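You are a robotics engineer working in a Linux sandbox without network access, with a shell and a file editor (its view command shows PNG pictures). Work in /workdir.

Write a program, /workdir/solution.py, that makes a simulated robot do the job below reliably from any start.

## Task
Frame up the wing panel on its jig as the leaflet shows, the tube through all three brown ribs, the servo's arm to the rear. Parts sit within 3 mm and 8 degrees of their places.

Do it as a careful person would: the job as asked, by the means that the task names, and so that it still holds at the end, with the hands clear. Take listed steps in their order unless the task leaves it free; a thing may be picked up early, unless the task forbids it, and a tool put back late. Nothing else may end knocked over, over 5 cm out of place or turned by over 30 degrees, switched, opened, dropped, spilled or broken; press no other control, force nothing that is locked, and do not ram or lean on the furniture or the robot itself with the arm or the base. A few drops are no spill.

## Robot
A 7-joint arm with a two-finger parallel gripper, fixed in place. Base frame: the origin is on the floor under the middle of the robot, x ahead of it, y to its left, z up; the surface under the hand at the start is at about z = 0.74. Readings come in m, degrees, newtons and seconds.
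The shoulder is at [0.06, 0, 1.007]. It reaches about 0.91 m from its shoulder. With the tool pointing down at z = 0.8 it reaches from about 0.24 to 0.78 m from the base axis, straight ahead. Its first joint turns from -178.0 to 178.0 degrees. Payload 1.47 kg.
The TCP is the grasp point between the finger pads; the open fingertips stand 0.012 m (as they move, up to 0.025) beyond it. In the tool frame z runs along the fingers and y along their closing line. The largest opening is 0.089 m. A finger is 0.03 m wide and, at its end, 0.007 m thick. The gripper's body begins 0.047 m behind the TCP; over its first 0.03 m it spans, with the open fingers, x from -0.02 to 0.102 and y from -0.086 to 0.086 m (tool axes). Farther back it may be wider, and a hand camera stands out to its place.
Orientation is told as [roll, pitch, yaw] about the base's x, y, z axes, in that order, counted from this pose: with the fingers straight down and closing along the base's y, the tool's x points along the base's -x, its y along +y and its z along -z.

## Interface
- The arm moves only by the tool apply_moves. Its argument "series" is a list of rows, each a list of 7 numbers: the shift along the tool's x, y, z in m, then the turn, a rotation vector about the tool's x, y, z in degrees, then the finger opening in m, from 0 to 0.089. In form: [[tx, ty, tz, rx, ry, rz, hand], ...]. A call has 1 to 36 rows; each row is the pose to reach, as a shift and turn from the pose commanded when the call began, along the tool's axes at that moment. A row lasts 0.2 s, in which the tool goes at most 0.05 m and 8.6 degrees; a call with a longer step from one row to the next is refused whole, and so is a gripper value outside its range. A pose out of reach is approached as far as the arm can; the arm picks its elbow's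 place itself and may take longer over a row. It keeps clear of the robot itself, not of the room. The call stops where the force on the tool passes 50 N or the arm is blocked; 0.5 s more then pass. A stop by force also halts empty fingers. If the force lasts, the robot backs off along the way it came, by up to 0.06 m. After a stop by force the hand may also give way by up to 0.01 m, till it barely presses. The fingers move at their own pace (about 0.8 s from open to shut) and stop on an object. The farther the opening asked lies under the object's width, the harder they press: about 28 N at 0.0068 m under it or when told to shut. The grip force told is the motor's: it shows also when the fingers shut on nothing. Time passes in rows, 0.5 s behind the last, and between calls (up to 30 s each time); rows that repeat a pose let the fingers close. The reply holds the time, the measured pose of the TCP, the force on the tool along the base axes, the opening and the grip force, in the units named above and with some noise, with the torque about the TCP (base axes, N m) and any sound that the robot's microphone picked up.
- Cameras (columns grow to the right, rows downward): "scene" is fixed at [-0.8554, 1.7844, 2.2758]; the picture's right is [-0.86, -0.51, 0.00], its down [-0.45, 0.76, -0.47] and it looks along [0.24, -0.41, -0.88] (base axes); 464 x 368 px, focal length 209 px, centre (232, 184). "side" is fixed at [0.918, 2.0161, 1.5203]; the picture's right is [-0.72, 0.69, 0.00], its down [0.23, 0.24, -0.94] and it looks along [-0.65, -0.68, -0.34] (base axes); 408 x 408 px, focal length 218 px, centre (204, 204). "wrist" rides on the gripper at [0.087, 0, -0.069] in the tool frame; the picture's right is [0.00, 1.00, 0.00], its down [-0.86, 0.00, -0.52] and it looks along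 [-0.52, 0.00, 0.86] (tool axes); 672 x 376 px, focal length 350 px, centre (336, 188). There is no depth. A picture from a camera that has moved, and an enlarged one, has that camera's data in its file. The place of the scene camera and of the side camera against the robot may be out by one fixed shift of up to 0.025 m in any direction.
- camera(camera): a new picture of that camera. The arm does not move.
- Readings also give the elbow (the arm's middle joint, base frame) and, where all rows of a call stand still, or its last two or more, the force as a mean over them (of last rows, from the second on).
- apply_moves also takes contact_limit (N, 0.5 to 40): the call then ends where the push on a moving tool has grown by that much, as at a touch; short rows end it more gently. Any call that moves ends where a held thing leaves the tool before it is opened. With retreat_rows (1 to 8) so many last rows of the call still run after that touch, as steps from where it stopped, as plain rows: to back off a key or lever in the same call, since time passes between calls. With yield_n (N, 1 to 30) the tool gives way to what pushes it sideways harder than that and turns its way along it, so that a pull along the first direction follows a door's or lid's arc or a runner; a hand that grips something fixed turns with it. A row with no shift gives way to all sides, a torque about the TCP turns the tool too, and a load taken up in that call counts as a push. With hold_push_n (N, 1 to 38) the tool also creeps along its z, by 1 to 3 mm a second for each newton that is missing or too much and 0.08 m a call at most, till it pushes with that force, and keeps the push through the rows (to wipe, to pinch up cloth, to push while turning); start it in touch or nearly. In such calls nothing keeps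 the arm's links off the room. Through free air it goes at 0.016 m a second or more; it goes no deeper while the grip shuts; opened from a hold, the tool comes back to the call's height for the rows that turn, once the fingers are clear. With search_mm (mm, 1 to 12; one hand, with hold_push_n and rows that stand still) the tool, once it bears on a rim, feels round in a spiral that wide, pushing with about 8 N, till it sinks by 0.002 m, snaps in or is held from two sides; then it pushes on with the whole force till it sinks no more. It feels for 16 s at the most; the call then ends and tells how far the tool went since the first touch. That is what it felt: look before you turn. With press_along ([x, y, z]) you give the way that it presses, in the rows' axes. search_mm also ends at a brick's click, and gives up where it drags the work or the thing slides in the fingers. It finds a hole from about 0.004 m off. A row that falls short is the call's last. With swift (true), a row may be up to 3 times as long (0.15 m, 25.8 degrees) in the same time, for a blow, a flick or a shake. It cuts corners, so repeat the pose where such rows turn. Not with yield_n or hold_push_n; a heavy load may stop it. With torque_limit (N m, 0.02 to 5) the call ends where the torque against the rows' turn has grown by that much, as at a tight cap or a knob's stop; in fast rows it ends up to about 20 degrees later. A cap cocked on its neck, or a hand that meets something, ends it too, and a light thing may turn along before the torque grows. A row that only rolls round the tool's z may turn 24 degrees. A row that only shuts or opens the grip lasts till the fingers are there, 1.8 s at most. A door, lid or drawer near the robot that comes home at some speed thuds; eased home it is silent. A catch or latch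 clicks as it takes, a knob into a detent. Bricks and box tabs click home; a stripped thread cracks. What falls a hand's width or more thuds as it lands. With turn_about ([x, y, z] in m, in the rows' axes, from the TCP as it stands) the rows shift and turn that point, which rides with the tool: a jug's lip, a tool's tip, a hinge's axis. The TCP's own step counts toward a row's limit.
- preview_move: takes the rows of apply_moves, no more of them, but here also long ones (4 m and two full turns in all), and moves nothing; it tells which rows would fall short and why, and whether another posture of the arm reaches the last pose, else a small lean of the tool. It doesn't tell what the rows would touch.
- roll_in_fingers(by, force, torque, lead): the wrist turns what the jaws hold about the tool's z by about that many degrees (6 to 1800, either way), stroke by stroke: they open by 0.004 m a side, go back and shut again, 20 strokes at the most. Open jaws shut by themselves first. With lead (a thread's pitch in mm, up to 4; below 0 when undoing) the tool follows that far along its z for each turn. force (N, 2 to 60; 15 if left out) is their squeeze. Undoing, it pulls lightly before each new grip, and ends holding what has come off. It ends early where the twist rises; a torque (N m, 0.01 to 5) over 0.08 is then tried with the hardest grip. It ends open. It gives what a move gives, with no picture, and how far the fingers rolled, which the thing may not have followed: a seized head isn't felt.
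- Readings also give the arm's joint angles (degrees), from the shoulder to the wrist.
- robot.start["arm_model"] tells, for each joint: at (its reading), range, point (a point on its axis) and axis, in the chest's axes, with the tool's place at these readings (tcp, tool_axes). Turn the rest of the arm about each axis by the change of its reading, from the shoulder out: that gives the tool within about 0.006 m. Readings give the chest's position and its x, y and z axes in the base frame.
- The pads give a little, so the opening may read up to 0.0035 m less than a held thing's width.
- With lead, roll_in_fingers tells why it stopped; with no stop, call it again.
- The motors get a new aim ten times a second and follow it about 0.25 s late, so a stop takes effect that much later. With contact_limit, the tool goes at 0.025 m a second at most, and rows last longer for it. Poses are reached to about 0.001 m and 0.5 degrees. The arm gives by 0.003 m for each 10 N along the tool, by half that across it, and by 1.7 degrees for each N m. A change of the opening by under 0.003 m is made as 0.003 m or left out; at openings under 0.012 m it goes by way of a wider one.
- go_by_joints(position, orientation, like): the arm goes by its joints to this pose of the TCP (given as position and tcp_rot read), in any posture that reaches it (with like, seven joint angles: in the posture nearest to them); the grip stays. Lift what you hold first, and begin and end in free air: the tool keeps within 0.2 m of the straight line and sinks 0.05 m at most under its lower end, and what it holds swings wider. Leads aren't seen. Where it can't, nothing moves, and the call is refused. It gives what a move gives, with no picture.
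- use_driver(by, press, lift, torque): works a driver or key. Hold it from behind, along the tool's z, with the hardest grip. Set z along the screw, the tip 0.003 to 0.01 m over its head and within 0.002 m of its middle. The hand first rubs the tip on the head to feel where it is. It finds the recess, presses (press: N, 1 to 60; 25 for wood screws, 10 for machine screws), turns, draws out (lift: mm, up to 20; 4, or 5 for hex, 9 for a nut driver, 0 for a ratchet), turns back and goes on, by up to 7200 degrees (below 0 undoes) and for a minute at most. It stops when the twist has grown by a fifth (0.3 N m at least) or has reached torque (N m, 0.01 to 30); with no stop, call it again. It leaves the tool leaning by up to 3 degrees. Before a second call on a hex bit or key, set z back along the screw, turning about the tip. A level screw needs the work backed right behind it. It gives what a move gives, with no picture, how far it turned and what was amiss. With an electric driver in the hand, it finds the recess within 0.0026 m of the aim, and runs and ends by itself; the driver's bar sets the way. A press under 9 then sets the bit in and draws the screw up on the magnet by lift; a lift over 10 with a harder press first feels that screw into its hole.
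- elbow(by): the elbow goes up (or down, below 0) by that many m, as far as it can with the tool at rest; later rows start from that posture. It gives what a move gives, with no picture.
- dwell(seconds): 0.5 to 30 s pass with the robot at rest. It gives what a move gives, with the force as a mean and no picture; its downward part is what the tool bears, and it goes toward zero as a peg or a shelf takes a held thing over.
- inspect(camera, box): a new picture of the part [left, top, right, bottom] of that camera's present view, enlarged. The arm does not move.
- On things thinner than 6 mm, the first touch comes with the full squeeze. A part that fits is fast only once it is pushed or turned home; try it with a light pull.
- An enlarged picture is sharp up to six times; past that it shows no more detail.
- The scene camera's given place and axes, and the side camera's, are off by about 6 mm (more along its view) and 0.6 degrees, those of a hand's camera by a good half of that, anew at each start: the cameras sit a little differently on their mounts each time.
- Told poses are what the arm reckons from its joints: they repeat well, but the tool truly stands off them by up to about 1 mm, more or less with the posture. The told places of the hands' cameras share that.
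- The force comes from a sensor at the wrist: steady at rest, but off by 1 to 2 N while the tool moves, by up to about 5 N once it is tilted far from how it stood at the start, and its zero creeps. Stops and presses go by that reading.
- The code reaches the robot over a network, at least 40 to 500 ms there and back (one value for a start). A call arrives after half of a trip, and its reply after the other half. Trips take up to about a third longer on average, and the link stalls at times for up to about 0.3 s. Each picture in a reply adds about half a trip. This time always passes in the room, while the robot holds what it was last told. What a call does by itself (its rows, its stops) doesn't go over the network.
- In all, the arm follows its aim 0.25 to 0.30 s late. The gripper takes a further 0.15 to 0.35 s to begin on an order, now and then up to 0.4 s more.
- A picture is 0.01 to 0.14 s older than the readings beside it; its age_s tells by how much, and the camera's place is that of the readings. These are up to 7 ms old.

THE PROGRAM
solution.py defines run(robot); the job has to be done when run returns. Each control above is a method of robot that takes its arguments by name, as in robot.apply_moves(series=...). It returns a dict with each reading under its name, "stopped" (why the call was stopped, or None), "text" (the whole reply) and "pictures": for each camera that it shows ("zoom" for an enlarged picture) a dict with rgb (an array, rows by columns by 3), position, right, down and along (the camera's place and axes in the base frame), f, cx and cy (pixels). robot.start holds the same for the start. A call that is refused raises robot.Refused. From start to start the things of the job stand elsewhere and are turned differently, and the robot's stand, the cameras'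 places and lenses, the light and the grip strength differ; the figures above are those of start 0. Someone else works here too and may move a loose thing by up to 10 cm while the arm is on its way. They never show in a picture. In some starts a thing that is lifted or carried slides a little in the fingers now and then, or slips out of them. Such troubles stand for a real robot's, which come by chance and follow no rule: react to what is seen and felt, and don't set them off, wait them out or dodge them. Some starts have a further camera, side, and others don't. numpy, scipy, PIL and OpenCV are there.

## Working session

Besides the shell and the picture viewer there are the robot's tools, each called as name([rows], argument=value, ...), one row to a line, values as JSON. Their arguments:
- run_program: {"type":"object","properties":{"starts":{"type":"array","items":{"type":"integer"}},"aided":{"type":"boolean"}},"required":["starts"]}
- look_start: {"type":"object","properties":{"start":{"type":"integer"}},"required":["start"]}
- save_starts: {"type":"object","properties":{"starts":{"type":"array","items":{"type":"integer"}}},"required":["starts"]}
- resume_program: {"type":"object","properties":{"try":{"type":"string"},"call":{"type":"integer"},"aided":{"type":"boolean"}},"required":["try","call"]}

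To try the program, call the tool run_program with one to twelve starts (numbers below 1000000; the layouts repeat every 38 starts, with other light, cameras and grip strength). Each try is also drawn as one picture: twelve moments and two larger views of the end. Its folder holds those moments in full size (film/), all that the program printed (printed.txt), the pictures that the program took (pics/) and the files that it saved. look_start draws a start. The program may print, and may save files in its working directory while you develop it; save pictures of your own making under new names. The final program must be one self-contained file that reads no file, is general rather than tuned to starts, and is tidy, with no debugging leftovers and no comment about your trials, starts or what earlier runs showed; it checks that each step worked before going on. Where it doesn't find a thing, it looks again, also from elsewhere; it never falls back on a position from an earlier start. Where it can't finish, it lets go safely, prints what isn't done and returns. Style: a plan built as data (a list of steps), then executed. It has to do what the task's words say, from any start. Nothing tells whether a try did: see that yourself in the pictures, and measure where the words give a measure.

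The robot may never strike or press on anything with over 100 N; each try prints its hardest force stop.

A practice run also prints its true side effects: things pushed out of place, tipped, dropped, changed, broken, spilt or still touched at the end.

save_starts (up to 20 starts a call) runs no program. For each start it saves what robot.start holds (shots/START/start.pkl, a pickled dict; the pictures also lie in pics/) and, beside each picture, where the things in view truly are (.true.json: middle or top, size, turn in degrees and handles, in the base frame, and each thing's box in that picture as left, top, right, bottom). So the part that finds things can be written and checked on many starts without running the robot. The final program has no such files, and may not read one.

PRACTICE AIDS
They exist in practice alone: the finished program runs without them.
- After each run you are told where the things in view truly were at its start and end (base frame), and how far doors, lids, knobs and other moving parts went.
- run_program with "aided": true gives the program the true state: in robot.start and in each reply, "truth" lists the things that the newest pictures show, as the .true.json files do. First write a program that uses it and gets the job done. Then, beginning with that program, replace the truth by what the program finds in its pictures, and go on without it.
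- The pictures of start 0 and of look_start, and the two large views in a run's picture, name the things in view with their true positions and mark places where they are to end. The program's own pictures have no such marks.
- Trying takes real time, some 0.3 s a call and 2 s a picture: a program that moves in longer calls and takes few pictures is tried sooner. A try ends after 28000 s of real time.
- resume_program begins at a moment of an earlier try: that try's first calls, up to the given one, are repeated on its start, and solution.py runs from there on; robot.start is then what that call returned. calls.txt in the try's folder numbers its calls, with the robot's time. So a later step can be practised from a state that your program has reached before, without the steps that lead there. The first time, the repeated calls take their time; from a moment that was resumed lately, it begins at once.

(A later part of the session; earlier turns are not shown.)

```bash
cd /workdir/dev; cat src/30_vision.py
```

```text
# ---------------------------------------------------------------- pictures

JIG_BLUE = np.array([88, 123, 168])
UNSEEN = 0.3  # how well a part fits where the picture cannot tell: 1 is on its paint, 0 far from it
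PAINTS = {  # per paint: a measure that is higher on it than round it, the least step at its edge, its least value
    "wood": (lambda r, g, b: (r - b + 0.3 * (r - 90).clip(0)) / (r + b + 10), 0.12, 0.07),
    "yellow": (lambda r, g, b: np.clip((r - b) / (r + b + 10), 0.2, 1), 0.12, 0.5),
    "orange": (lambda r, g, b: (r - g) / (r + g + 10), 0.1, 0.18),
    "black": (lambda r, g, b: -np.log(np.sqrt((r - g) ** 2 + (g - b) ** 2) + 15), 0.25, -3.4),
    "white": (lambda r, g, b: np.log((2 * np.minimum(r, b) - np.maximum(r, b)).clip(0) + 30), 0.25, 4.8),
    "blue": (lambda r, g, b: (b - np.maximum(r, g)) / (b + np.maximum(r, g) + 10), 0.07, 0.05),
    "line": (lambda r, g, b: np.log(r + g + b + 30), 0.03, None),
    "shade": (lambda r, g, b: np.log(r + g + b + 30), 0.08, None),
}


class View:
    """A picture of the hand camera, with the place of the camera and of what hides things from it."""

    def __init__(self, picture, balance, mounting):
        self.rgb = cv2.GaussianBlur(picture["rgb"].astype(np.float32), (0, 0), 0.6) * np.float32(balance)
        self.f, self.centre = picture["f"], np.array([picture["cx"], picture["cy"]]) - 0.5
        axes = Rotation.from_matrix(np.transpose([picture[k] for k in ("right", "down", "along")]))
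        self.told = frame(axes.as_matrix(), np.array(picture["position"]) * 1000)
        self.pose = self.told @ mounting
        self.screens = []  # (solid, pose) of the fingers

    def channel(self, paint):
        return PAINTS[paint][0](*cv2.split(self.rgb))

    def shows(self, paint):
        return self.channel(paint) > PAINTS[paint][2]

    def covered(self, solids):
        """The mask of the pixels on or next to these (solid, pose)."""
        mask = np.zeros(self.rgb.shape[:2], np.uint8)
        for solid, pose in solids:
            for piece in solid.hull.pieces:
                corners = np.int32(self.pixels(piece, pose).round().clip(-9999, 9999))
                cv2.fillConvexPoly(mask, cv2.convexHull(corners), 1)
        return cv2.dilate(mask, np.ones((5, 5))) > 0

    def pixels(self, points, pose=np.eye(4)):
        """Where points given in the frame pose show; those behind the camera fall far outside."""
        seen = apply(inv(self.pose) @ pose, points)
        return seen[..., :2] / np.maximum(seen[..., 2:], 1e-3) * self.f + self.centre

    def inside(self, pixels, margin=0):
        return ((pixels > margin) & (pixels < np.array(self.rgb.shape[1::-1]) - 1 - margin)).all(-1)

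    def sample(self, image, points, pose=np.eye(4)):
        """What an image of this view holds where these points show. Its rim stands for all that is beyond."""
        spots = np.int32(self.pixels(points, pose).round().clip(0, np.array(image.shape[1::-1]) - 1))
        return image[spots[..., 1], spots[..., 0]]

    def ground(self, pixels, height):
        """The points at that height which show at these pixels."""
        rays = np.c_[(pixels - self.centre) / self.f, np.ones(len(pixels))] @ self.pose[:3, :3].T
        return self.pose[:3, 3] + rays * ((height - self.pose[2, 3]) / np.minimum(rays[:, 2], -1e-3))[:, None]

    def hit(self, solid, pose, points, swell=0.0):
        back = inv(pose)
        return solid.hit(apply(back, self.pose[:3, 3]), apply(back, points), swell)

    def clear(self, points, screens, swell=0.8):
        """Which points are in the picture and hidden neither by the fingers nor by these screens."""
        free = self.inside(self.pixels(points), 3)
        for solid, pose in [*self.screens, *screens]:
            free[free] = self.hit(solid, pose, points[free], swell) > 1
        return free

    def trace(self, paint, pose, points, along, out, reach):
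        """Looks across each point's edge, reach to either side, for the paint's border or a thin line."""
        spots = self.pixels(points, pose)
        tangent = unit(self.pixels(points + 0.1 * along, pose) - spots)
        normal = tangent[:, ::-1] * (-1, 1)
        if out is not None:
            normal *= np.sign(((self.pixels(points + 0.1 * out, pose) - spots) * normal).sum(1))[:, None]
        scale = self.f / apply(inv(self.pose) @ pose, points)[:, 2]
        span = max(reach * np.median(scale), 1.5)
        steps = np.arange(-np.ceil(span) - 4, np.ceil(span) + 4.1, 0.5)
        grid = np.float32(spots[:, None] + normal[:, None] * steps[:, None])
        colours = np.mean([cv2.remap(self.rgb, grid + np.float32(k * tangent[:, None]), None, cv2.INTER_CUBIC,
                                     borderMode=cv2.BORDER_REPLICATE) for k in (-1, 0, 1)], 0).clip(0)
        profile = PAINTS[paint][0](*np.moveaxis(colours, 2, 0))
        before, middle, after = profile[:, :-12], profile[:, 6:-6], profile[:, 12:]
        if out is None:
            answer, strength = middle - (before + after) / 2, middle - np.maximum(before, after)
            merit = answer
        else:
            answer, strength = norm(colours[:, 4:-8] - colours[:, 8:-4], axis=2), before - after
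            strength = abs(strength) if paint == "shade" else strength
            merit = np.sqrt(answer) * strength
        steps = steps[7:-7]
        left, peak, right = answer[:, :-2], answer[:, 1:-1], answer[:, 2:]
        good = (peak >= left) & (peak > right) & (strength[:, 1:-1] > PAINTS[paint][1])
        best = np.arange(len(points)), np.argmax(good * merit[:, 1:-1] * np.exp(-(steps / span) ** 2), 1)
        bend = np.minimum(left[best] - 2 * peak[best] + right[best], -1e-9)
        shift = steps[best[1]] + np.clip(0.25 * (left[best] - right[best]) / bend, -0.5, 0.5)
        found = good[best]
        return Match(self, points[found], (spots + normal * shift[:, None])[found], normal[found], scale[found],
                     len(points))


@dataclass
class Match:
    """Points of a model and the edges found for them in one view."""
    view: View
    points: np.ndarray
    spots: np.ndarray
    normals: np.ndarray
    scales: np.ndarray
    sought: int

    def misses(self, pose):
        return ((self.view.pixels(self.points, pose) - self.spots) * self.normals).sum(1) / self.scales


def solve(misses, spread, start, width):
    """The step that makes the misses small, outliers aside, where it is expected within spread of zero."""
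    step, stiffness = start.copy(), np.diag(1 / np.square(spread))
    for _ in range(5):
        miss = misses(step)
        slopes = np.transpose([(misses(step + 0.01 * nudge) - miss) / 0.01 for nudge in np.eye(len(step))])
        weighted = slopes.T / (1 + (miss / width) ** 2) / 0.3 ** 2
        step -= np.linalg.solve(weighted @ slopes + stiffness, weighted @ miss + stiffness @ step)
    return step


@dataclass
class Fit:
    """A fitted pose, the share of the model's visible points that lie on an edge there, and their number."""
    pose: np.ndarray
    share: float
    count: int
    matches: list


def fit(match, guess, spread, reaches, pivot=np.eye(4)):
    """Moves a model from guess onto the edges that match(pose, reach) finds; spread is in pivot's axes."""
    def posed(step):
        return guess @ pivot @ twist(step) @ inv(pivot)

    step = np.zeros(6)
    for reach in reaches:
        matches = match(posed(step), reach)
        if sum(len(m.points) for m in matches) < 8:
            return Fit(guess, 0.0, 0, [])
        step = solve(lambda s: np.concatenate([m.misses(posed(s)) for m in matches]), spread, step, reach / 2.5)
    count = sum(np.sum(abs(m.misses(posed(step))) < 0.45) for m in matches)
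    return Fit(posed(step), count / sum(m.sought for m in matches), int(count), matches)


def fit_shape(views, shape, guess, spread, reaches, others, pivot=np.eye(4)):
    """Fits a part by its edges. others are the (solid, pose) of all that may hide it or blend with it."""
    def trace(view, pose, reach, coat, paint, points, along, out):
        beside = apply(pose, points + 0.5 * out)
        free = view.clear(beside, []) & view.clear(apply(pose, points - 0.5 * out), [])
        for other, place in [*others, *[(other, pose) for other in shape.coats if other is not coat]]:
            depth = view.hit(other.hull, place, beside[free], 0.3)
            free[free] = np.isinf(depth) if other.paint == paint else depth > 0.985
        return [view.trace(paint, pose, points[free], along[free], out[free], reach)] if free.any() else []

    def match(pose, reach):
        matches = []
        for view, coat in product(views, shape.coats):
            eye = apply(inv(pose), view.pose[:3, 3])
            matches += trace(view, pose, reach, coat, coat.paint, *coat.outline(eye))
            if coat.paint == "yellow":
                matches += trace(view, pose, reach, coat, "shade", *coat.creases(eye))
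        return matches

    return fit(match, guess, spread, reaches, pivot)


def best_fit(views, shape, guesses, spread, others):
    """The best of the fits of a part that start from these guesses, or None if there are none."""
    fits = [fit_shape(views, shape, guess, spread, (4, 2, 1, 0.7), others, at(*shape.middle)) for guess in guesses]
    return max(fits, key=lambda found: found.count * found.share ** 2, default=None)


def slack(shape, shift, roll):
    """The spread of a part's pose whose ends may be off by shift."""
    turn = np.degrees(2 * shift / shape.size[0])
    return np.array([shift, shift, shift, roll, turn, turn])


def fit_jig(views, guess, others=(), rough=0):
    """Fits the jig by its printed lines and the borders of its blue. It may be rough mm off."""
    screens = [(shape.hull, place) for shape, place in others if shape not in FIXTURES]

    def matcher(paint, points, along, out=None):
        def match(pose, reach):
            seen = [view.clear(apply(pose, points), [*screens, (JIG_FITTINGS, pose)]) for view in views]
            return [view.trace(paint, pose, points[free], along[free], None if out is None else out[free], reach)
                    for view, free in zip(views, seen) if free.any()]
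        return match

    borders, lines = matcher("blue", *JIG_BORDERS), matcher("line", *JIG_LINES)
    if rough:
        guess = fit(borders, guess, (rough, rough, rough, 0.3, 0.3, 2), (rough, rough / 2, 2, 1.5)).pose
        return fit(lines, guess, (3, 3, 3, 1, 1, 1), (1.5, 1, 0.7, 0.7))
    return fit(lambda *place: lines(*place) + borders(*place), guess, (1, 1, 0.7, 0.05, 0.05, 0.2), (3, 1.5, 1, 0.7))


def blobs(mask):
    """The pixels of each connected patch of a mask, the largest first."""
    count, labels, stats, _ = cv2.connectedComponentsWithStats(np.uint8(mask))
    for label in sorted(range(1, count), key=lambda k: -stats[k, cv2.CC_STAT_AREA]):
        yield np.argwhere(labels == label)[:, ::-1]


def rectangle(points):
    """The middle, length, width and heading of the smallest rectangle round some points."""
    middle, (a, b), angle = cv2.minAreaRect(np.float32(points[:, :2]))
    return np.array(middle), max(a, b), min(a, b), angle + 90 * (b > a)


def spot_jig(view, height):
    """The rough pose of the jig if the largest blue patch is all of it, and that patch's middle."""
    blue = view.shows("blue")
    patch = next(blobs(cv2.morphologyEx(np.uint8(blue), cv2.MORPH_CLOSE, np.ones((7, 7)))), ())
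    if len(patch) < 1500:
        return None, None
    middle, length, width, angle = rectangle(view.ground(patch, height))
    if abs(length - 380) > 30 or abs(width - 200) > 20:
        return None, middle
    poses = [at(*middle, height, angle + turn) for turn in (90, -90)]
    return max(poses, key=lambda pose: view.sample(view.channel("wood"), BAY, pose)), middle


def clues(view, paint, jig, others):
    """The pixels of a paint that nothing known accounts for, and for each pixel how well a part would fit there."""
    x, y, _ = apply(inv(jig), view.ground(np.argwhere(view.rgb[..., 0] > -1)[:, ::-1], jig[2, 3] + MAT)).T
    off_mat = np.maximum(abs(x + 22) - 178, abs(y) - 400).reshape(view.rgb.shape[:2])
    blind = (off_mat > (-2 if paint == "wood" else 50)) | view.covered(
        [*view.screens, *[(other, place) for other, place in others if other.paint == paint and other is not PATCH]])
    mask = cv2.morphologyEx(np.uint8(view.shows(paint) & ~blind), cv2.MORPH_OPEN, np.ones((3, 3)))
    nearness = 1 / (1 + cv2.distanceTransform(1 - mask, cv2.DIST_L2, 3) / 3)
    blind |= view.covered([(other, place) for other, place in others if other not in FIXTURES])
    return mask, np.pad(np.maximum(nearness, UNSEEN * blind)[1:-1, 1:-1], 1, constant_values=UNSEEN)


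def lengthwise(views, shape, pose, jig, others):
    """The least shift along itself by which a long part covers as much of its paint and as little else as it can."""
    half, xs = int(shape.size[0] / 2), np.arange(-400, 401)
    ridge = np.outer(xs, (1, 0, 0)) + (0, 0, shape.size[2] - 1)
    votes = np.zeros(len(xs))
    for view in views:
        nearness = view.sample(clues(view, shape.paint, jig, others)[1], ridge, pose)
        votes += np.select([nearness > 0.55, abs(nearness - UNSEEN) > 1e-4], [1, -1])
    scores, shifts = np.convolve(np.sign(votes), np.ones(2 * half + 1), "valid"), xs[half:-half]
    return shifts[np.argmax(scores - 0.1 * abs(shifts))]


def roughness(views, shape, pose):
    """How much the colour changes along the line on which a spar at this pose has its slots."""
    line = apply(pose, [(x, 0, 0.75 * shape.size[2]) for x in range(-170, 171)])
    profiles = [view.sample(view.rgb, line[view.clear(line, [])]) for view in views]
    return sum(norm(colours[4:] - colours[:-4], axis=1).sum() for colours in profiles)


def hunt(views, shape, jig, others):
    """Rough poses for a part that may lie anyhow in these views: random throws that climb onto its paint."""
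    dice = np.random.default_rng(0)
    coats = [(*coat.skin(90 if coat is shape else 20, dice), [clues(view, coat.paint, jig, others) for view in views])
             for coat in shape.coats[:2]]
    patches = [(view, patch) for view, (mask, _) in zip(views, coats[0][2]) for patch in blobs(mask) if len(patch) > 40]

    def merit(turns, middles):
        total = 0
        for points, normals, maps in coats:
            places = (points - shape.middle) @ turns.transpose(0, 2, 1) + middles[:, None]
            for view, (_, nearness) in zip(views, maps):
                facing = np.einsum("ki,nji,nj->nk", normals, turns, view.pose[:3, 3] - middles).clip(1)
                total += np.average(view.sample(nearness, places), 1, facing)
            total -= 0.3 * (jig[2, 3] + TABLE_TOP - 2 - places[..., 2].min(1)).clip(0)
        return total

    def throw(roll):
        view, patch = patches[dice.integers(len(patches))]
        a, b = view.ground(dice.choice(patch, 2), jig[2, 3] + dice.uniform(TABLE_TOP, 30))
        pose = at(*a, np.degrees(np.arctan2(*(b - a)[1::-1])), 0, roll)
        return pose[:3, :3], apply(pose, shape.middle - dice.choice(coats[0][0]))

    poses = []
    for roll in (0, 90, -90) if patches else ():
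        turns, middles = map(np.array, zip(*[throw(roll) for _ in range(2000)]))
        merits = merit(turns, middles)
        for count in (150, 40, 12):
            keep = np.argsort(-merits)[:count]
            turns, middles, merits = turns[keep], middles[keep], merits[keep]
            for _ in range(40):
                steps = dice.normal(size=(count, 6)) * slack(shape, 4, 12) * (shape.size[0] / 30, 1, 1, 1, 1, 1)
                steps *= 10 ** dice.uniform(-1, 0, (count, 1))
                tried = (turns @ Rotation.from_rotvec(steps[:, 3:], degrees=True).as_matrix(),
                         middles + np.einsum("nij,nj->ni", turns, steps[:, :3]))
                gained = merit(*tried)
                better = gained > merits
                turns[better], middles[better], merits[better] = tried[0][better], tried[1][better], gained[better]
        poses += [frame(turns[k], middles[k]) @ at(yaw=flip) @ at(*-shape.middle)
                  for k in np.argsort(-merits)[:6:2] for flip in (0, 180)]
    return poses
```

```bash
cd /workdir/dev; cat src/40_arm.py
```

```text
# ---------------------------------------------------------------- the arm and its camera

OPEN, SHUT = 89.0, 0.0
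WRIST = (0, 0, -247)  # in the tool's frame
SHOULDER_REACH = 628  # how far from the shoulder the wrist's bend may go with the elbow still bent


class Arm:
    """Moves of the tool, in the base frame. Each starts from the measured pose."""

    def __init__(self, robot):
        self.robot, self.opening, self.zero = robot, OPEN, np.zeros(3)
        self.read(robot.start)
        self.shoulder = (np.array(robot.start["arm_model"]["point"][1]) + robot.start["chest position"]) * 1000

    def read(self, reply):
        self.reply = reply
        roll, pitch, yaw = reply["tcp_rot"]
        self.pose = at(*np.array(reply["position"]) * 1000, yaw, pitch, roll) @ at(pitch=180)
        self.width = reply["grip_width"] * 1000
        self.load = np.array(reply.get("mean force") or reply["contact_force"])

    def order(self, control, **arguments):
        try:
            self.read(control(**arguments))
        except self.robot.Refused as refusal:
            raise Trouble(f"the robot refused ({refusal})")

    def tare(self):
        self.zero = self.load

    def push(self):
        """The force on the tool."""
        return self.load - self.zero

    def rows(self, steps, **options):
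        """Runs steps (shift and rotation vector, in the tool's axes). Tells whether nothing stopped them."""
        series = [[*map(float, step[:3] / 1000), *map(float, step[3:]), self.opening / 1000] for step in steps]
        self.order(self.robot.apply_moves, series=series, **options)
        if self.opening == SHUT and self.width < 1.2:
            raise Trouble("it is not between the fingers")
        return not self.reply["stopped"]

    def move(self, goal, pace=35.0, turn=7.0, rest=1, **options):
        """Goes straight to goal, by pace mm or turn degrees a row. Tells whether it got there."""
        while True:
            start, way = self.pose, gap(self.pose, goal)
            count = int(max(norm(way[:3]) / pace, norm(way[3:]) / turn)) + 1
            steps = [way * k / count for k in range(1, min(count, 32) + 1)]
            if not self.rows(steps + steps[-1:] * rest, **options):
                return False
            if norm(gap(start @ twist(steps[-1]), self.pose)[:3]) > 10:
                return False
            if count <= 32:
                return True

    def go(self, goal, **options):
        """A move through free air."""
        if not self.move(goal, **options):
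            raise Trouble(f"the arm did not get through ({self.reply['stopped'] or 'out of reach'})")

    def rise(self, by, **options):
        self.go(at(z=by) @ self.pose, **options)

    def travel(self, goal, **options):
        """A longer move, with the wrist turning the way round that its last joint allows."""
        turn = self.bearing(goal) - self.bearing(self.pose) + self.reply["joint angles"][6] - self.wrist_turn(goal)
        if abs(turn) > 120:
            halfway = at(*(self.pose[:3, 3] + goal[:3, 3]) / 2, turn / 2)
            self.go(halfway @ frame(self.pose[:3, :3], 0), rest=0, **options)
        self.go(goal, **options)

    def nudge(self, shift):
        """Shifts the tool's aim a little, in the base's axes, and lets the force settle."""
        if not self.rows([np.r_[shift @ self.pose[:3, :3], 0, 0, 0]] * 3):
            raise Trouble(f"the arm was stopped ({self.reply['stopped']})")

    def relax(self):
        """Gives way to what pushes the tool, till it barely does."""
        for _ in range(6):
            if norm(self.push()) > 2.5:
                self.nudge(self.push() * (0.3, 0.3, 0.45))

    def grip(self, opening):
        self.opening = float(opening)
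        self.rows(np.zeros((1, 6)))

    def wait(self):
        self.order(self.robot.dwell, seconds=0.5)

    def reaches(self, pose):
        """Whether the tool can take this pose without stretching the arm out."""
        arm = apply(pose, WRIST) - self.shoulder
        along = arm @ pose[:3, 2]
        return np.hypot(along, norm(arm - along * pose[:3, 2]) - 76) < SHOULDER_REACH

    def within_reach(self, pose):
        """This pose, with the wrist leaning towards the shoulder as far as it has to."""
        hinge = at(*pose[:3, 3], yaw=self.bearing(pose))
        poses = [hinge @ at(pitch=-lean) @ inv(hinge) @ pose for lean in range(40)]
        return next(filter(self.reaches, poses), pose)

    def bearing(self, pose):
        x, y, _ = apply(pose, WRIST) - self.shoulder
        return np.degrees(np.arctan2(y, x))

    def wrist_turn(self, pose):
        """The last joint's angle at this pose, if the elbow stands upright."""
        return wrap(self.bearing(pose) - heading(pose))

    def twisted(self):
        """Whether the upper arm has rolled so far that the first joint may run out of travel."""
        return abs(self.reply["joint angles"][2]) > 50

    def swing(self, goal):
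        """Goes to goal by the joints, into the posture with the elbow upright. High over the table only."""
        roll, pitch, yaw = Rotation.from_matrix((goal @ at(pitch=180))[:3, :3]).as_euler("xyz", degrees=True)
        like = [self.bearing(goal), 10, 0, 110, 0, 60, np.clip(self.wrist_turn(goal), -170, 170)]
        self.order(self.robot.go_by_joints, position=[float(v) for v in goal[:3, 3] / 1000],
                   orientation=[float(roll), float(pitch), float(yaw)], like=[float(v) for v in like])
        if self.reply["stopped"]:
            raise Trouble(f"the arm was stopped ({self.reply['stopped']})")
        self.wait()


class Eye:
    """The hand camera, and how it really sits on the hand."""

    def __init__(self, arm):
        self.arm, self.balance, self.mounting = arm, np.ones(3), np.eye(4)
        self.seat = inv(arm.pose) @ View(arm.robot.start["pictures"]["wrist"], self.balance, self.mounting).told

    def view(self, picture):
        view = View(picture, self.balance, self.mounting)
        view.tool = view.told @ inv(self.seat)
        view.screens = [(fingers(self.arm.width), view.tool)]
        return view

    def look(self):
        return self.view(self.arm.robot.camera(camera="wrist")["pictures"]["wrist"])

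    def stance(self, target, distance, yaw, pitch=0.0, above=8.0):
        """The tool's pose from which target shows that far away, that many degrees over the picture's middle."""
        tool = at(yaw=yaw, pitch=pitch) @ DOWN
        camera = tool @ self.seat @ self.mounting @ at(roll=above)
        return at(*(np.asarray(target) - apply(camera, (0, 0, distance)))) @ tool
```

```bash
cd /workdir/dev; sed -n 1,330p src/50_job.py
```

```text
# ---------------------------------------------------------------- the job

TABLE = 740         # about the height of the table in the base frame
FRONT = (-170, -10)  # the middle of the free strip of the mat, where the loose parts lie
TRIES = 6
FALLEN = 42         # a part that is rolled by more than this counts as fallen over


@dataclass(eq=False)
class Part:
    name: str
    shape: Shape
    home: np.ndarray     # where the kit's racks hold it, in the jig's frame; None if it has no rack of its own
    place: np.ndarray    # where it belongs, in the jig's frame
    holds: list          # where on it the fingertips may meet, with y as their closing line; the best first
    width: float         # what the pads have between them
    lookouts: list = ((-10, -40), (-10, 40))  # from over where, relative to its middle, it is looked at
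    way: list = ()       # the poses, relative to its place, by which it comes down to its guides
    feelers: list = ((0, 0),)  # the offsets at which it is offered to them
    strokes: list = ()   # how far it is rubbed to and fro where it sticks on their rim
    press: float = 7     # the most force that it gets, in N
    seated: float = 2.5  # if it seems to be borne no higher than this over its place, it is let go and looked at
    short: float = 2.5   # how far over a hold the fingertips may come to a stop
    leeway: float = 2.2  # how far from its place it may be seen to sit
    base: "Part" = None  # the loose part that it goes into

    def __eq__(self, other):
        """A part stays the same one, however it is to be held and wherever it is to go."""
        return isinstance(other, Part) and self.name == other.name

    def __hash__(self):
        return hash(self.name)

    @property
    def long(self):
        return self.shape.size[0] > 200

    @property
    def loose(self):
        return self.shape in (MOUNT, SERVO)


class Builder:
    def __init__(self, robot, parts):
        self.arm = Arm(robot)
        self.eye = Eye(self.arm)
        self.jig = None
        self.lying = {part: part.home for part in parts}  # where each part was last known, in the jig's frame
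        self.held = None                                  # the pose of the held part in the tool's frame
        self.fumbles = Counter()                          # how often each hold on a part has failed

    # ---- getting to know the bench

    def find_jig(self):
        """Looks from the start, then from above each blue patch, then round the table."""
        view = self.eye.view(self.arm.robot.start["pictures"]["wrist"])
        lookouts = [apply(at(yaw=yaw), (520, 0, 0))[:2] for yaw in (0, -40, 40, -80, 80)]
        _, middle = spot_jig(view, TABLE - 2 * MAT)
        for _ in range(10):
            if middle is None and not lookouts:
                break
            x, y = lookouts.pop(0) if middle is None else middle
            self.arm.swing(self.eye.stance((x, y, TABLE), 400, np.degrees(np.arctan2(y, x)), -20))
            view = self.eye.look()
            pose, seen = spot_jig(view, TABLE - 2 * MAT)
            if pose is not None:
                self.jig = pose
                return
            middle = seen if seen is not None and norm(seen - (x, y)) > 30 else None
        raise Trouble("the jig is not to be seen")

    def calibrate(self):
        """Finds the camera's seat and colour cast and the jig's pose from views of the jig all round."""
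        sights, seats = [], []
        for y, distance, yaw, pitch in ((0, 270, 0, -25), (110, 190, 0, -10), (-110, 190, 0, -10), (0, 200, 0, -30),
                                        (0, 200, 0, 5), (0, 210, 90, -25), (0, 210, 90, 10), (0, 210, -90, 10),
                                        (0, 210, -90, -25)):
            self.arm.swing(self.eye.stance(apply(self.jig, (0, y, 0)), distance, heading(self.jig) + yaw, pitch))
            view = self.eye.look()
            seats.append(gap(self.eye.seat, inv(self.arm.pose) @ view.told))
            found = fit_jig([view], self.jig, rough=12)
            if found.share > 0.7:
                sights.append((view, inv(view.pose) @ found.pose))
                self.jig = found.pose
        if len(sights) < 6:
            raise Trouble("the jig's plan cannot be made out")

        def misses(step):
            jig = self.jig @ twist(step[6:])
            return np.concatenate([gap(jig, view.told @ twist(step) @ seen) * (1, 1, 1, 5, 5, 5)
                                   for view, seen in sights])

        step = np.zeros(12)
        for width in (20, 1):
            step = solve(misses, (5, 5, 5, 1, 1, 1) * 2, step, width)
        self.jig = self.jig @ twist(step[6:])
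        self.eye.mounting = twist(step)
        self.eye.seat = self.eye.seat @ twist(np.mean(seats, 0))
        view, seen = sights[0]
        bare = apply(view.pose @ seen, [(x, y - 20, 0) for x in (-50, 10, 45, 70) for y in STATIONS[:-1]])
        blue = np.median(view.sample(view.rgb, bare[view.clear(bare, [])]), 0) / JIG_BLUE
        self.eye.balance = blue.mean() / blue

    def sort_ribs(self):
        """Tells the brown ribs in the racks from the pale ones."""
        racks = [at(*rack, MAT) for rack in RIB_RACKS]
        points, _ = RIB.skin(200, np.random.default_rng(0))
        tints = [[] for _ in racks]
        for spots in ([(-100, 300), (30, 300)], [(-100, 230), (30, 230)], [(-100, 360), (30, 360)]):
            for view in self.overlook(spots):
                for tint, rack in zip(tints, racks):
                    seen = apply(self.jig @ rack, points)
                    seen = seen[view.clear(seen, []) & view.sample(view.shows("wood"), seen)]
                    tint += [g / (r + 1) for r, g, _ in view.sample(view.rgb, seen)]
            paleness = np.array([np.median(tint) if len(tint) > 30 else np.nan for tint in tints])
            ranked = np.sort(paleness)
            if np.isfinite(ranked[-1]) and ranked[3] - ranked[2] > 0.08:
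                for tone, slots in (("brown", paleness <= ranked[2]), ("pale", paleness > ranked[2])):
                    ribs = [part for part in self.lying if part.name.startswith(tone)]
                    self.lying.update(zip(ribs, np.array(racks)[slots]))
                return
        raise Trouble("the racks do not show three brown ribs and six pale ones")

    # ---- getting about

    def others(self, part):
        """The (solid, pose) of all that is known to be on the bench besides this part."""
        return [(fixture, self.jig) for fixture in FIXTURES] + [
            (coat, self.jig @ pose) for other, pose in self.lying.items() if other != part and pose is not None
            for coat in other.shape.coats]

    def headroom(self, part=None):
        """A height over the jig that is well clear of all but this part."""
        tops = [apply(pose, coat.corners)[:, 2].max() for other, pose in self.lying.items()
                if other != part and pose is not None for coat in other.shape.coats]
        return max(20, *tops) + 16

    def aloft(self, tool, height):
        """This pose of the tool, raised or lowered till the fingertips are that high over the jig."""
        tips = apply(inv(self.jig) @ tool, (0, 0, finger_length(self.arm.opening)))
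        return at(z=height - tips[2]) @ tool

    def cruise(self, tool, height=None, **options):
        """Goes up, over and down to this pose of the tool, with the fingertips at least that high on the way."""
        height = height or max(48, self.headroom())
        if self.held is None and self.arm.twisted():
            with suppress(Trouble):
                self.arm.go(self.arm.within_reach(self.aloft(self.arm.pose, height + 60)), pace=12, rest=0)
                self.arm.swing(self.arm.pose)
        if self.aloft(self.arm.pose, height)[2, 3] > self.arm.pose[2, 3] + 3:
            self.arm.go(self.aloft(self.arm.pose, height), pace=12, rest=0)
        if self.aloft(tool, height)[2, 3] > tool[2, 3] + 3:
            self.arm.travel(self.aloft(tool, height), **options)
            self.arm.go(tool, pace=12)
        else:
            self.arm.travel(tool, **options)

    def carry(self, part, pose):
        """Lifts the held part and carries it gently to over this pose."""
        height = self.headroom(part) + part.holds[0][2, 3]
        self.arm.rise(12, pace=4, rest=0)
        self.cruise(self.aloft(pose @ inv(self.held), height), height, pace=12, turn=4)

    # ---- finding parts

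    def hover(self, spot):
        """Goes to where the camera has a wide view round this spot of the mat."""
        target = apply(self.jig, (*np.clip(spot, (-220, -380), (130, 380)), MAT))
        self.cruise(self.arm.within_reach(self.eye.stance(target, 240, heading(self.jig), -12, above=10)), 90)

    def overlook(self, spots):
        """Wide pictures from over these spots."""
        views = []
        for spot in spots:
            self.hover(spot)
            views.append(self.eye.look())
        return views

    def survey(self, part, pose):
        """Close pictures of a part from either side."""
        spot = pose @ at(*part.shape.middle)
        yaw = heading(spot) if not part.loose else heading(self.jig)
        yaw += 180 * (abs(self.arm.wrist_turn(at(*spot[:3, 3], yaw) @ DOWN)) > 120)
        views = []
        for x, y in part.lookouts:
            tool = self.aloft(at(*spot[:3, 3], yaw) @ at(x, y) @ DOWN, max(48, self.headroom()))
            self.cruise(self.arm.within_reach(tool))
            views.append(self.eye.look())
        return views

    def measure(self, part, *guesses):
        """Fits a part in close pictures, from the best of these guesses. Gives its pose, or None."""
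        shape, others = part.shape, self.others(part)
        self.lying[part] = inv(self.jig) @ guesses[0]
        views = self.survey(part, guesses[0])
        spread = slack(shape, 2.5, 0.01 if shape in BARS else 4)
        found = best_fit(views, shape, guesses, spread, others)
        if shape is TOP_SPAR and found.share < 0.55:
            found = best_fit(views, shape, [guess @ shape.turned(roll=90) for guess in guesses], spread, others)
            found.pose = unrolled(found.pose, shape.middle)
        askew = shape in PLATES and 12 < abs(roll_of(found.pose)) < 50
        if found.share < (0.72 if askew else 0.55) or found.count < 30:
            return None
        self.lying[part] = inv(fit_jig(views, self.jig, [*others, (shape, found.pose)]).pose) @ found.pose
        return found.pose

    def search(self, part):
        """Looks for a part round where it was last known, then farther afield, then all over the mat."""
        shape, others, last = part.shape, self.others(part), self.lying[part]
        near = np.array(FRONT if last is None else last[:2, 3])
        for spots in (near + [(-35, -80), (35, -80), (35, 80), (-35, 80)],
                      near + [(-90, 170), (-90, 0), (-90, -170), (90, -170), (90, 0), (90, 170)],
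                      [(-140, -300), (50, -300), (50, -100), (-140, -100),
                       (-140, 100), (50, 100), (50, 300), (-140, 300)]):
            views = self.overlook(spots)
            poses = [pose for pose in hunt(views, shape, self.jig, others)
                     if part.loose or pose[:3, 0] @ (self.jig @ last)[:3, 0] > 0]
            best = best_fit(views, shape, poses, slack(shape, 4, 12), others)
            if best and best.share > 0.4:
                guesses = [unrolled(best.pose, shape.middle) if shape in BARS else best.pose]
                if part.loose:
                    guesses.append(best.pose @ shape.turned(yaw=180))
                if shape in (LEADING_EDGE, TRAILING_EDGE) and abs(roll_of(best.pose)) > 20:
                    guesses.append(best.pose)
                pose = self.measure(part, *guesses)
                if pose is not None:
                    return pose
        raise Trouble("it is not to be seen")

    def find_ends(self, part, pose):
        """Looks along the whole of a long part, which may have been taken for a stretch of itself."""
        shape = part.shape
        spots = apply(inv(self.jig) @ pose, [(x, 0, 0) for x in (-170, -60, 60, 170)])[:, :2]
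        spots += apply(at(yaw=heading(inv(self.jig) @ pose)), (0, 30, 0))[:2]
        views = self.overlook(spots)
        pose = pose @ at(lengthwise(views, shape, pose, self.jig, self.others(part)))
        if shape in PLATES and abs(roll_of(pose)) > FALLEN:
            pose = max(pose, pose @ shape.turned(roll=180), key=lambda side: roughness(views, shape, side))
        again = self.measure(part, *[pose @ at(shift) for shift in (0, 6, -6, 12, -12, 18, -18)])
        return pose if again is None else again

    def locate(self, part):
        pose = None if self.lying[part] is None else self.measure(part, self.jig @ self.lying[part])
        return self.search(part) if pose is None else pose

    def socket(self, part):
        """Where a part's guides are: at its place, or as far off that as its base lies."""
        if part.base is None:
            return part.place
        base = self.lying[part.base]
        return at(*base[:2, 3], 0, heading(base)) @ inv(part.base.place) @ part.place

    def error(self, part):
        """How far a part's middle lies from its place, or its turn, with 8 degrees counting as 3 mm."""
        middle = at(*part.shape.middle)
        off = gap(part.place @ middle, self.lying[part] @ middle)
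        return max(norm(off[:3]), norm(off[3:]) * 3 / 8)

    # ---- taking parts

    def clashes(self, part, tool, opening):
        """How many points of the open fingers would be inside something else."""
        half = 17.5 if part.long else 15
        points = [(x, side * (opening / 2 + out), finger_length(part.width) - up)
                  for x, side, up in product(np.linspace(-half, half, 15), (-1, 1), range(0, 30, 5))
                  for out in np.arange(0, 8 if up < 9 else 15, 2.5)]
        return sum(other.contains(apply(inv(place) @ tool, points)).sum() for other, place in self.others(part))

    def hand(self, part, pose, hold, lean):
        """The tool's pose for this hold on a part, and the part's pose in the tool's frame."""
        spot = pose @ hold
        if abs(roll_of(spot)) < 6:
            spot = unrolled(spot)
        if part.loose and abs(spot[2, 0]) < 0.07:
            spot = at(*spot[:3, 3], heading(spot), 0, roll_of(spot))
        hand = at(z=15 * abs(np.sin(np.radians(lean))), pitch=-lean) @ DOWN @ at(z=-finger_length(part.width))
        return spot @ hand, inv(hold @ hand)

    def grasp(self, part, pose, then):
        """The rank of the hold, the lean and the opening that suit a part at this pose, which is to go to then."""
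        options = []
        for (rank, hold), room in product(enumerate(part.holds), (11, 5)):
            leans = (lean for lean in range(30) if self.arm.reaches(at(z=60) @ self.hand(part, pose, hold, lean)[0]))
            lean = next(leans, 0)
            tool, held = self.hand(part, pose, hold, lean)
            turn = max(abs(self.arm.wrist_turn(tool)), abs(self.arm.wrist_turn(then @ inv(held))))
            cost = 5 * self.clashes(part, tool, part.width + room) + rank - room / 2 + max(turn - 120, 0) / 5
            options.append((cost + 20 * self.fumbles[part, rank], rank, lean, part.width + room))
        return min(options)[1:]

    def take(self, part, pose):
        """Shuts the fingers on a part, after a last look from just over it."""
        arm, shape = self.arm, part.shape
        rank, lean, arm.opening = self.grasp(part, pose, self.jig @ self.socket(part))
        hold = part.holds[rank]
        self.fumbles[part, rank] += 1
        self.cruise(self.hand(part, pose, hold, lean)[0] @ at(z=-25))
        arm.tare()
        last = fit_shape([self.eye.look()], shape, pose, (0.05 if part.long else 1, 1, 0.05, 0.05, 0.05, 1),
                         (2, 1, 0.7), self.others(part), inv(pose) @ unrolled(pose))
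        if last.share < 0.25 and (last.count or abs(hold[0, 3]) < 50):
            raise Trouble("it is not where it was")
        tool, held = self.hand(part, last.pose, hold, lean)
        if arm.move(tool @ at(z=-6), pace=5, contact_limit=6):
            arm.move(tool, pace=2, contact_limit=6)
        x, _, z, _, pitch, _ = gap(arm.pose, tool)
        if z > part.short:
            raise Trouble("the fingers met something on the way down")
        arm.grip(SHUT)
        arm.wait()
        if abs(arm.width - part.width) > (2.8 if shape is TOP_SPAR else 1.5):
            raise Trouble("the fingers did not get hold of it")
        self.held = at(x, 0, z, pitch=pitch) @ held
        self.fumbles[part, rank] -= 1

    # ---- putting parts in

    def sight(self, part):
        """Carries the held part to beside its place and sees both from there. Gives the place in the base frame."""
        aside = at(y=45 if part.shape is MOUNT else 15)
        self.carry(part, self.jig @ self.socket(part) @ aside)
        self.arm.wait()
        self.arm.tare()
        view, others = self.eye.look(), self.others(part)
        spread = (0.5 if part.loose else 0.01, 0.7, 0.01, 0.01, 0.01, 0.5)
        found = fit_shape([view], part.shape, view.tool @ self.held, spread, (2, 1, 0.7), others, part.holds[0])
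        self.held = inv(view.tool) @ found.pose
        return fit_jig([view], self.jig, [*others, (part.shape, found.pose)]).pose @ self.socket(part)
```

```bash
cd /workdir/dev; sed -n 331,620p src/50_job.py
```

```text
    def sink(self, part, pose):
        """Lowers the held part to pose, giving way sideways, till something bears it. Tells how high it stays."""
        arm, goal = self.arm, (pose @ inv(self.held))[:3, 3]
        for _ in range(40):
            left, push = goal - arm.pose[:3, 3], arm.push()
            if push[2] > min(part.press, 5 + 2 * (left[2] < -2)) or left[2] > 5:
                break
            aside = 0.15 * push[:2] if norm(push) > 1 else 0.6 * left[:2]
            arm.nudge((*aside, -2 if push[2] < 0.3 * part.press else -1.2))
        arm.relax()
        return -left[2]

    def stroke(self, part, pose):
        """Slides the held part to pose on what bears it. Tells whether it "drops", is "blocked" or "arrives"."""
        arm, goal = self.arm, (pose @ inv(self.held))[:3, 3]
        for _ in range(24):
            left, push = goal - arm.pose[:3, 3], arm.push()
            way = unit(left[:2])
            if left[2] > 1.2:
                return "drops"
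            if norm(left[:2]) < 0.6:
                return "arrives"
            if push[:2] @ way < -part.press:
                break
            arm.nudge((*(1.2 * way), np.clip(0.4 * (push[2] - 0.7 * part.press), -2, 1)))
        return "blocked"

    def rub(self, part, pose):
        """Rubs the held part to and fro about pose. Tells whether it "drops", is "caught" from two sides or "free"."""
        for x, y in part.strokes:
            there = self.stroke(part, pose @ at(x, y))
            back = there if there == "drops" else self.stroke(part, pose @ at(-x, -y))
            if back == "drops":
                return "drops"
            if there == back == "blocked":
                self.arm.relax()
                return "caught"
        return "free"

    def settle(self, part, aim):
        """Works the held part down to aim. Tells whether it is inside its guides, where it can be left."""
        def here(height):
            return at(*((self.arm.pose @ self.held)[:2, 3] - aim[:2, 3]), height) @ aim

        height, outcome = self.sink(part, aim), "drops"
        for _ in range(3):
            if height > part.seated and outcome == "drops":
                outcome = self.rub(part, here(height))
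                height = self.sink(part, here(0)) if outcome == "drops" else height
        return height <= part.seated or outcome != "free"

    def lower(self, part):
        """Sets the held part down into its guides. If it stands in them already, it is not lifted out."""
        arm, way = self.arm, part.way
        off = gap(self.socket(part), self.lying[part])
        if norm(off[:2]) < 4 and off[2] < way[-1][2, 3] and norm(off[3:]) < 10:
            goal = part.place if off[2] < 2.5 else self.socket(part)
            place, way = arm.pose @ self.held @ inv(self.lying[part]) @ goal, [at(z=off[2] + 2)]
            part = replace(part, seated=2.5)
        else:
            place = self.sight(part)
            arm.go(at(z=(arm.pose @ self.held)[2, 3] - place[2, 3]) @ place @ inv(self.held), pace=8, rest=0)
        for tries, offset in enumerate(part.feelers):
            aim = place @ at(*offset)
            if tries:
                arm.rise(2)
            for stop in way:
                if not arm.move(aim @ stop @ inv(self.held), pace=4, turn=4, rest=2, contact_limit=5):
                    break
            if self.settle(part, aim):
                self.held = inv(arm.pose) @ aim
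                return
        raise Trouble("it does not go into its place")

    def lay(self, part):
        """Lowers the top spar. If the grip tells that it is on its side, it is first let fall flat on its rack."""
        if self.arm.width > 6.8:
            return self.lower(part)
        flat = at(y=-70) @ part.home
        self.set_down(part, flat @ at(0, -3, 2) @ part.shape.turned(roll=-50))
        self.lying[part], self.held = flat, None

    def thread(self, part):
        """Pushes the held tube through the root ribs, feeling about for a hole where its tip meets a rib."""
        arm, outside = self.arm, at(-104)
        depth, *aside = apply(inv(part.place) @ self.lying[part], (75, 0, 0)) - (75, 0, 0)
        if norm(aside) < 4 and depth > -100:
            place = arm.pose @ self.held @ inv(self.lying[part]) @ part.place
        else:
            place = self.sight(part)
            start = place @ outside @ inv(self.held)
            arm.go(at(z=arm.pose[2, 3] - start[2, 3]) @ start, pace=12, rest=0)
            if not arm.move(place @ outside @ at(-6) @ inv(self.held), pace=5, contact_limit=5):
                raise Trouble("it met something on the way down")
            arm.go(start, pace=2)
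        for offset in part.feelers:
            line = place @ at(0, *offset)
            depth = (inv(line) @ arm.pose @ self.held)[0, 3]
            for back in (2, 1):
                arm.go(line @ at(depth - back) @ inv(self.held), pace=2, rest=0)
            if arm.move(line @ inv(self.held), pace=2, contact_limit=5):
                return
        arm.go(place @ outside @ at(-4) @ inv(self.held), pace=4)
        raise Trouble("it does not go through the ribs")

    def set_down(self, part, pose):
        """Puts the held part down where it needs no guiding."""
        self.carry(part, self.jig @ pose)
        self.arm.wait()
        self.arm.tare()
        self.arm.move(at(z=3) @ self.jig @ pose @ inv(self.held), pace=4, rest=2, contact_limit=4)
        self.sink(part, self.jig @ pose)

    def let_go(self, part, room=7):
        """Opens the fingers and lifts them away. The part counts as lying where they left it."""
        arm = self.arm
        if self.held is not None:
            self.lying[part] = inv(self.jig) @ arm.pose @ self.held
            self.held = None
        if arm.opening == SHUT:
            arm.grip(max(arm.width + room, 12))
        arm.go(arm.pose @ at(z=-25), pace=6, rest=0)

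    def recover(self, part):
        """Frees the hand after a mishap: what it still holds goes back to where it came from."""
        arm, origin = self.arm, self.lying[part] if part.home is None else part.home
        if self.held is not None and arm.width > 1.2 and norm(gap(self.jig @ origin, arm.pose @ self.held)[:3]) > 12:
            try:
                self.set_down(part, origin)
            except Trouble as trouble:
                print(f"{part.name}: {trouble}")
        self.let_go(part)

    def turn_up(self, part, pose):
        """Lays the servo, which has fallen on its side, on the free mat, and turns it upright there by its lugs."""
        side, spot = np.sign(roll_of(pose)), at(*FRONT, MAT)
        upright = at(yaw=90 + 90 * side)
        flat = upright @ at(z=5.8, roll=90 * side)
        for holds, place in (([at(0, y, z, yaw) for z in (1.5, 5) for y in (9, 11) for yaw in (90, -90)], flat),
                             ([at(0, 3, 15.2, -90, -62)], upright)):
            task = replace(part, holds=[inv(flat) @ hold for hold in holds], width=31.8, place=spot @ place, base=None)
            self.take(task, pose)
            self.set_down(task, task.place)
            self.let_go(task, 18)
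            pose = self.locate(part)
            if norm(gap(self.jig @ task.place, pose)[3:]) > 30:
                raise Trouble("it did not stay as it was put down")
        return pose

    def tip_up(self, part, pose):
        """Lays a rib or spar that has fallen flat on an empty rack, and tips it off that between the open fingers."""
        arm, width = self.arm, part.shape.size[2]
        if part.long and roll_of(pose) < 0:
            pose = pose @ part.shape.turned(yaw=180)
        side = np.sign(roll_of(pose))
        racks, xs, balance = (SPAR_RACKS, (-26, -60, 40), 0.48 * width) if part.long else (RIB_RACKS, [-14], 9.6)
        holds = [at(x, -4.5 * side, width / 2, roll=-90 * side) @ at(yaw=yaw) for yaw in (0, 180) for x in xs]
        task = replace(part, holds=holds, width=width, short=5)
        middle, cage = balance - width / 2, width + 3
        taken = [spot[:2, 3] for other, spot in self.lying.items() if other != part and spot is not None]

        def hindrance(rack):
            tool = self.jig @ at(*rack, MAT) @ at(xs[0], side * (middle + 5), 1) @ DOWN @ at(z=-finger_length(cage))
            return self.clashes(task, tool, cage + 12) + 1e4 * (norm(np.subtract(taken, rack), axis=1).min() < 10)

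        rack = at(*min(racks, key=hindrance), MAT)
        task.place = rack @ at(0, side * balance, 11.5, roll=90 * side)
        self.take(task, pose @ part.shape.turned(roll=90 * side - roll_of(pose)))
        self.set_down(task, task.place)
        self.lying[part], self.held = task.place, None
        arm.grip(cage)
        arm.wait()
        arm.tare()
        arm.move(at(z=-12) @ arm.pose, pace=2, contact_limit=2)
        start, across = at(z=0.7) @ arm.pose, (self.jig @ rack)[:3, 1] * side
        self.lying[part] = rack @ at(0, side * 9.5)
        for brink in (middle + 11, 9.5, 9.5):
            arm.grip(cage)
            for centre in (brink, 12 - cage / 2, 9.5):
                arm.move(at(*across * (centre - middle)) @ start, pace=1.5, rest=3, contact_limit=6)
            arm.grip(SHUT)
            if arm.width < 5:
                break
        self.let_go(part)
        return self.locate(part)

    def make_room(self, part, pose):
        """Puts in first those ribs of the racks that leave no room for a finger beside a fallen one."""
        for other, spot in list(self.lying.items()):
            if other.shape is RIB and abs(roll_of(spot)) < FALLEN and self.error(other) > 20:
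                x, y, _ = apply(inv(self.jig @ spot) @ pose, (-14, 0, 12.5))
                if abs(x) < 80 and abs(y) < 33:
                    self.install(other, Builder.lower)
                    pose = self.locate(part)
        return pose

    def install(self, part, put):
        """Puts a part in its place and looks at it there, again and again till it sits."""
        for tries in range(TRIES + 1):
            try:
                pose = self.locate(part)
                if self.error(part) < (part.leeway if tries < TRIES else 3):
                    return
                if tries == TRIES:
                    break
                if part.long and (tries or norm(gap(part.home, self.lying[part])) > 3):
                    pose = self.find_ends(part, pose)
                if abs(roll_of(pose)) > FALLEN and part.shape is SERVO:
                    pose = self.turn_up(part, pose)
                if abs(roll_of(pose)) > FALLEN and part.shape is RIB:
                    pose = self.make_room(part, pose)
                if abs(roll_of(pose)) > FALLEN and part.shape in PLATES:
                    pose = self.tip_up(part, pose)
                if abs(roll_of(pose)) > FALLEN:
                    raise Trouble("it has fallen over")
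                self.take(part, pose)
                put(self, part)
                self.let_go(part)
            except Trouble as trouble:
                print(f"{part.name}: {trouble}")
                self.recover(part)
        raise Trouble("it does not sit in its place")

    def withdraw(self):
        if self.jig is not None:
            self.hover((-10, 15))
        self.arm.grip(OPEN)


def make_plan():
    """The steps in the leaflet's order: a name, a method of the Builder, and its arguments."""
    def strip(name, shape, home, place, tips, width, entry, put=Builder.lower,
              strokes=((2, 0), (0, 2), (4, 0), (0, 3.5), (8, 0)), **more):
        holds = [at(x + shift, 0, tip) for shift, tip, x in product((0, 2, -2), tips, (-20, 20, -60, 60, -100, 100))]
        return Part(name, shape, home, place, holds, width, lookouts=[(-220, -40), (-220, 40), (0, 40), (0, -40)],
                    way=[at(z=entry + 3), at(z=entry + 1)], strokes=strokes, **more), put

    def rib(tone, station):
        holds = [at(x, 0, tip) for tip in (8, 11.5, 15, 18) for x in (3, -8, 14)]
        holds += [at(x, 0, tip) for x, tip in ((-55, 8), (55, 3), (-64, 8), (64, 3), (-70, 6), (70, 3))]
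        return Part(f"{tone} rib at {station} mm", RIB, None, at(-4, station), holds, 3, way=[at(z=19), at(z=17)],
                    strokes=[(1.5, 0), (0, 1.5), (3, 0), (0, 2.5)], press=3.5, seated=20), Builder.lower

    tube = Part("tube", TUBE, at(-150, 110, -4, -90), at(-14, 140, 7.5, -90), [at(-62), at(-62, 0, 2)], 8,
                lookouts=[(-60, -40), (-60, 40), (10, 40)],
                feelers=[(0, 0), *circle(0, 0, 0.8, 6), *circle(0, 0, 1.6, 10)])
    mount = Part("servo mount", MOUNT, None, at(*BAY),
                 [at(24.4, 0, tip, yaw) for tip in (14, 16.5) for yaw in (90, -90)], 5.6,
                 way=[at(0, -0.75, 36, roll=-30), at(0, -0.75, 17, roll=-30), at(z=11, roll=-10), at(z=5)],
                 feelers=[(0, 0), (0, 1.2), (0, -1.2), (1.2, 0), (-1.2, 0)], seated=6, leeway=2.7)
    servo = Part("servo", SERVO, None, at(*BAY) @ at(-0.5, 0, 3),
                 [at(0, 0, tip, yaw) for tip in (13, 16.5, 20) for yaw in (0, 180)], 12, way=[at(z=13), at(z=11)],
                 feelers=[(0, 0), *circle(0, 0, 0.8, 4), (0, 0), *circle(0, 0, 1.4, 8)],
                 seated=6, leeway=2, base=mount)
    parts = [
        strip("tall spar", TALL_SPAR, at(*SPAR_RACKS[0], MAT), at(-36, 0, 0, -90), (3, 7), 3, 11),
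        strip("low spar", LOW_SPAR, at(*SPAR_RACKS[1], MAT), at(34, 0, 0, -90), (3, 6), 3, 11),
        *[rib("pale", station) for station in STATIONS[:2:-1]],
        *[rib("brown", station) for station in STATIONS[2::-1]],
        (tube, Builder.thread),
        (mount, Builder.lower),
        (servo, Builder.lower),
        strip("trailing edge", TRAILING_EDGE, at(-20, -374, -2), at(71.3, 0, 0, -90), (-2.2, 0.2), 26, 11, seated=3.3),
        strip("leading edge", LEADING_EDGE, at(-20, -328, -2), at(-71.9, 0, 0, -90), (1, 3), 11, 16),
        strip("top spar", TOP_SPAR, at(-20, -294, -2), at(-36, 0, 19, -90), (-1, 1.5), 8, 7,
              put=Builder.lay, strokes=[(0, 2), (0, 4)], leeway=1.8),
    ]
    return [("find the jig", Builder.find_jig, ()),
            ("measure the jig", Builder.calibrate, ()),
            ("sort the ribs", Builder.sort_ribs, ()),
            *[(f"put in the {part.name}", Builder.install, (part, put)) for part, put in parts],
            ("clear the hand", Builder.withdraw, ())]


def run(robot):
    plan = make_plan()
    builder = Builder(robot, [arguments[0] for _, _, arguments in plan if arguments])
    for done, (name, action, arguments) in enumerate(plan):
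        try:
            action(builder, *arguments)
        except Trouble as trouble:
            print(f"Could not {name}: {trouble}.")
            print("Not done:", "; ".join(step[0] for step in plan[done:]))
            with suppress(Trouble):
                builder.withdraw()
            return
    print("The wing panel is framed up.")
```

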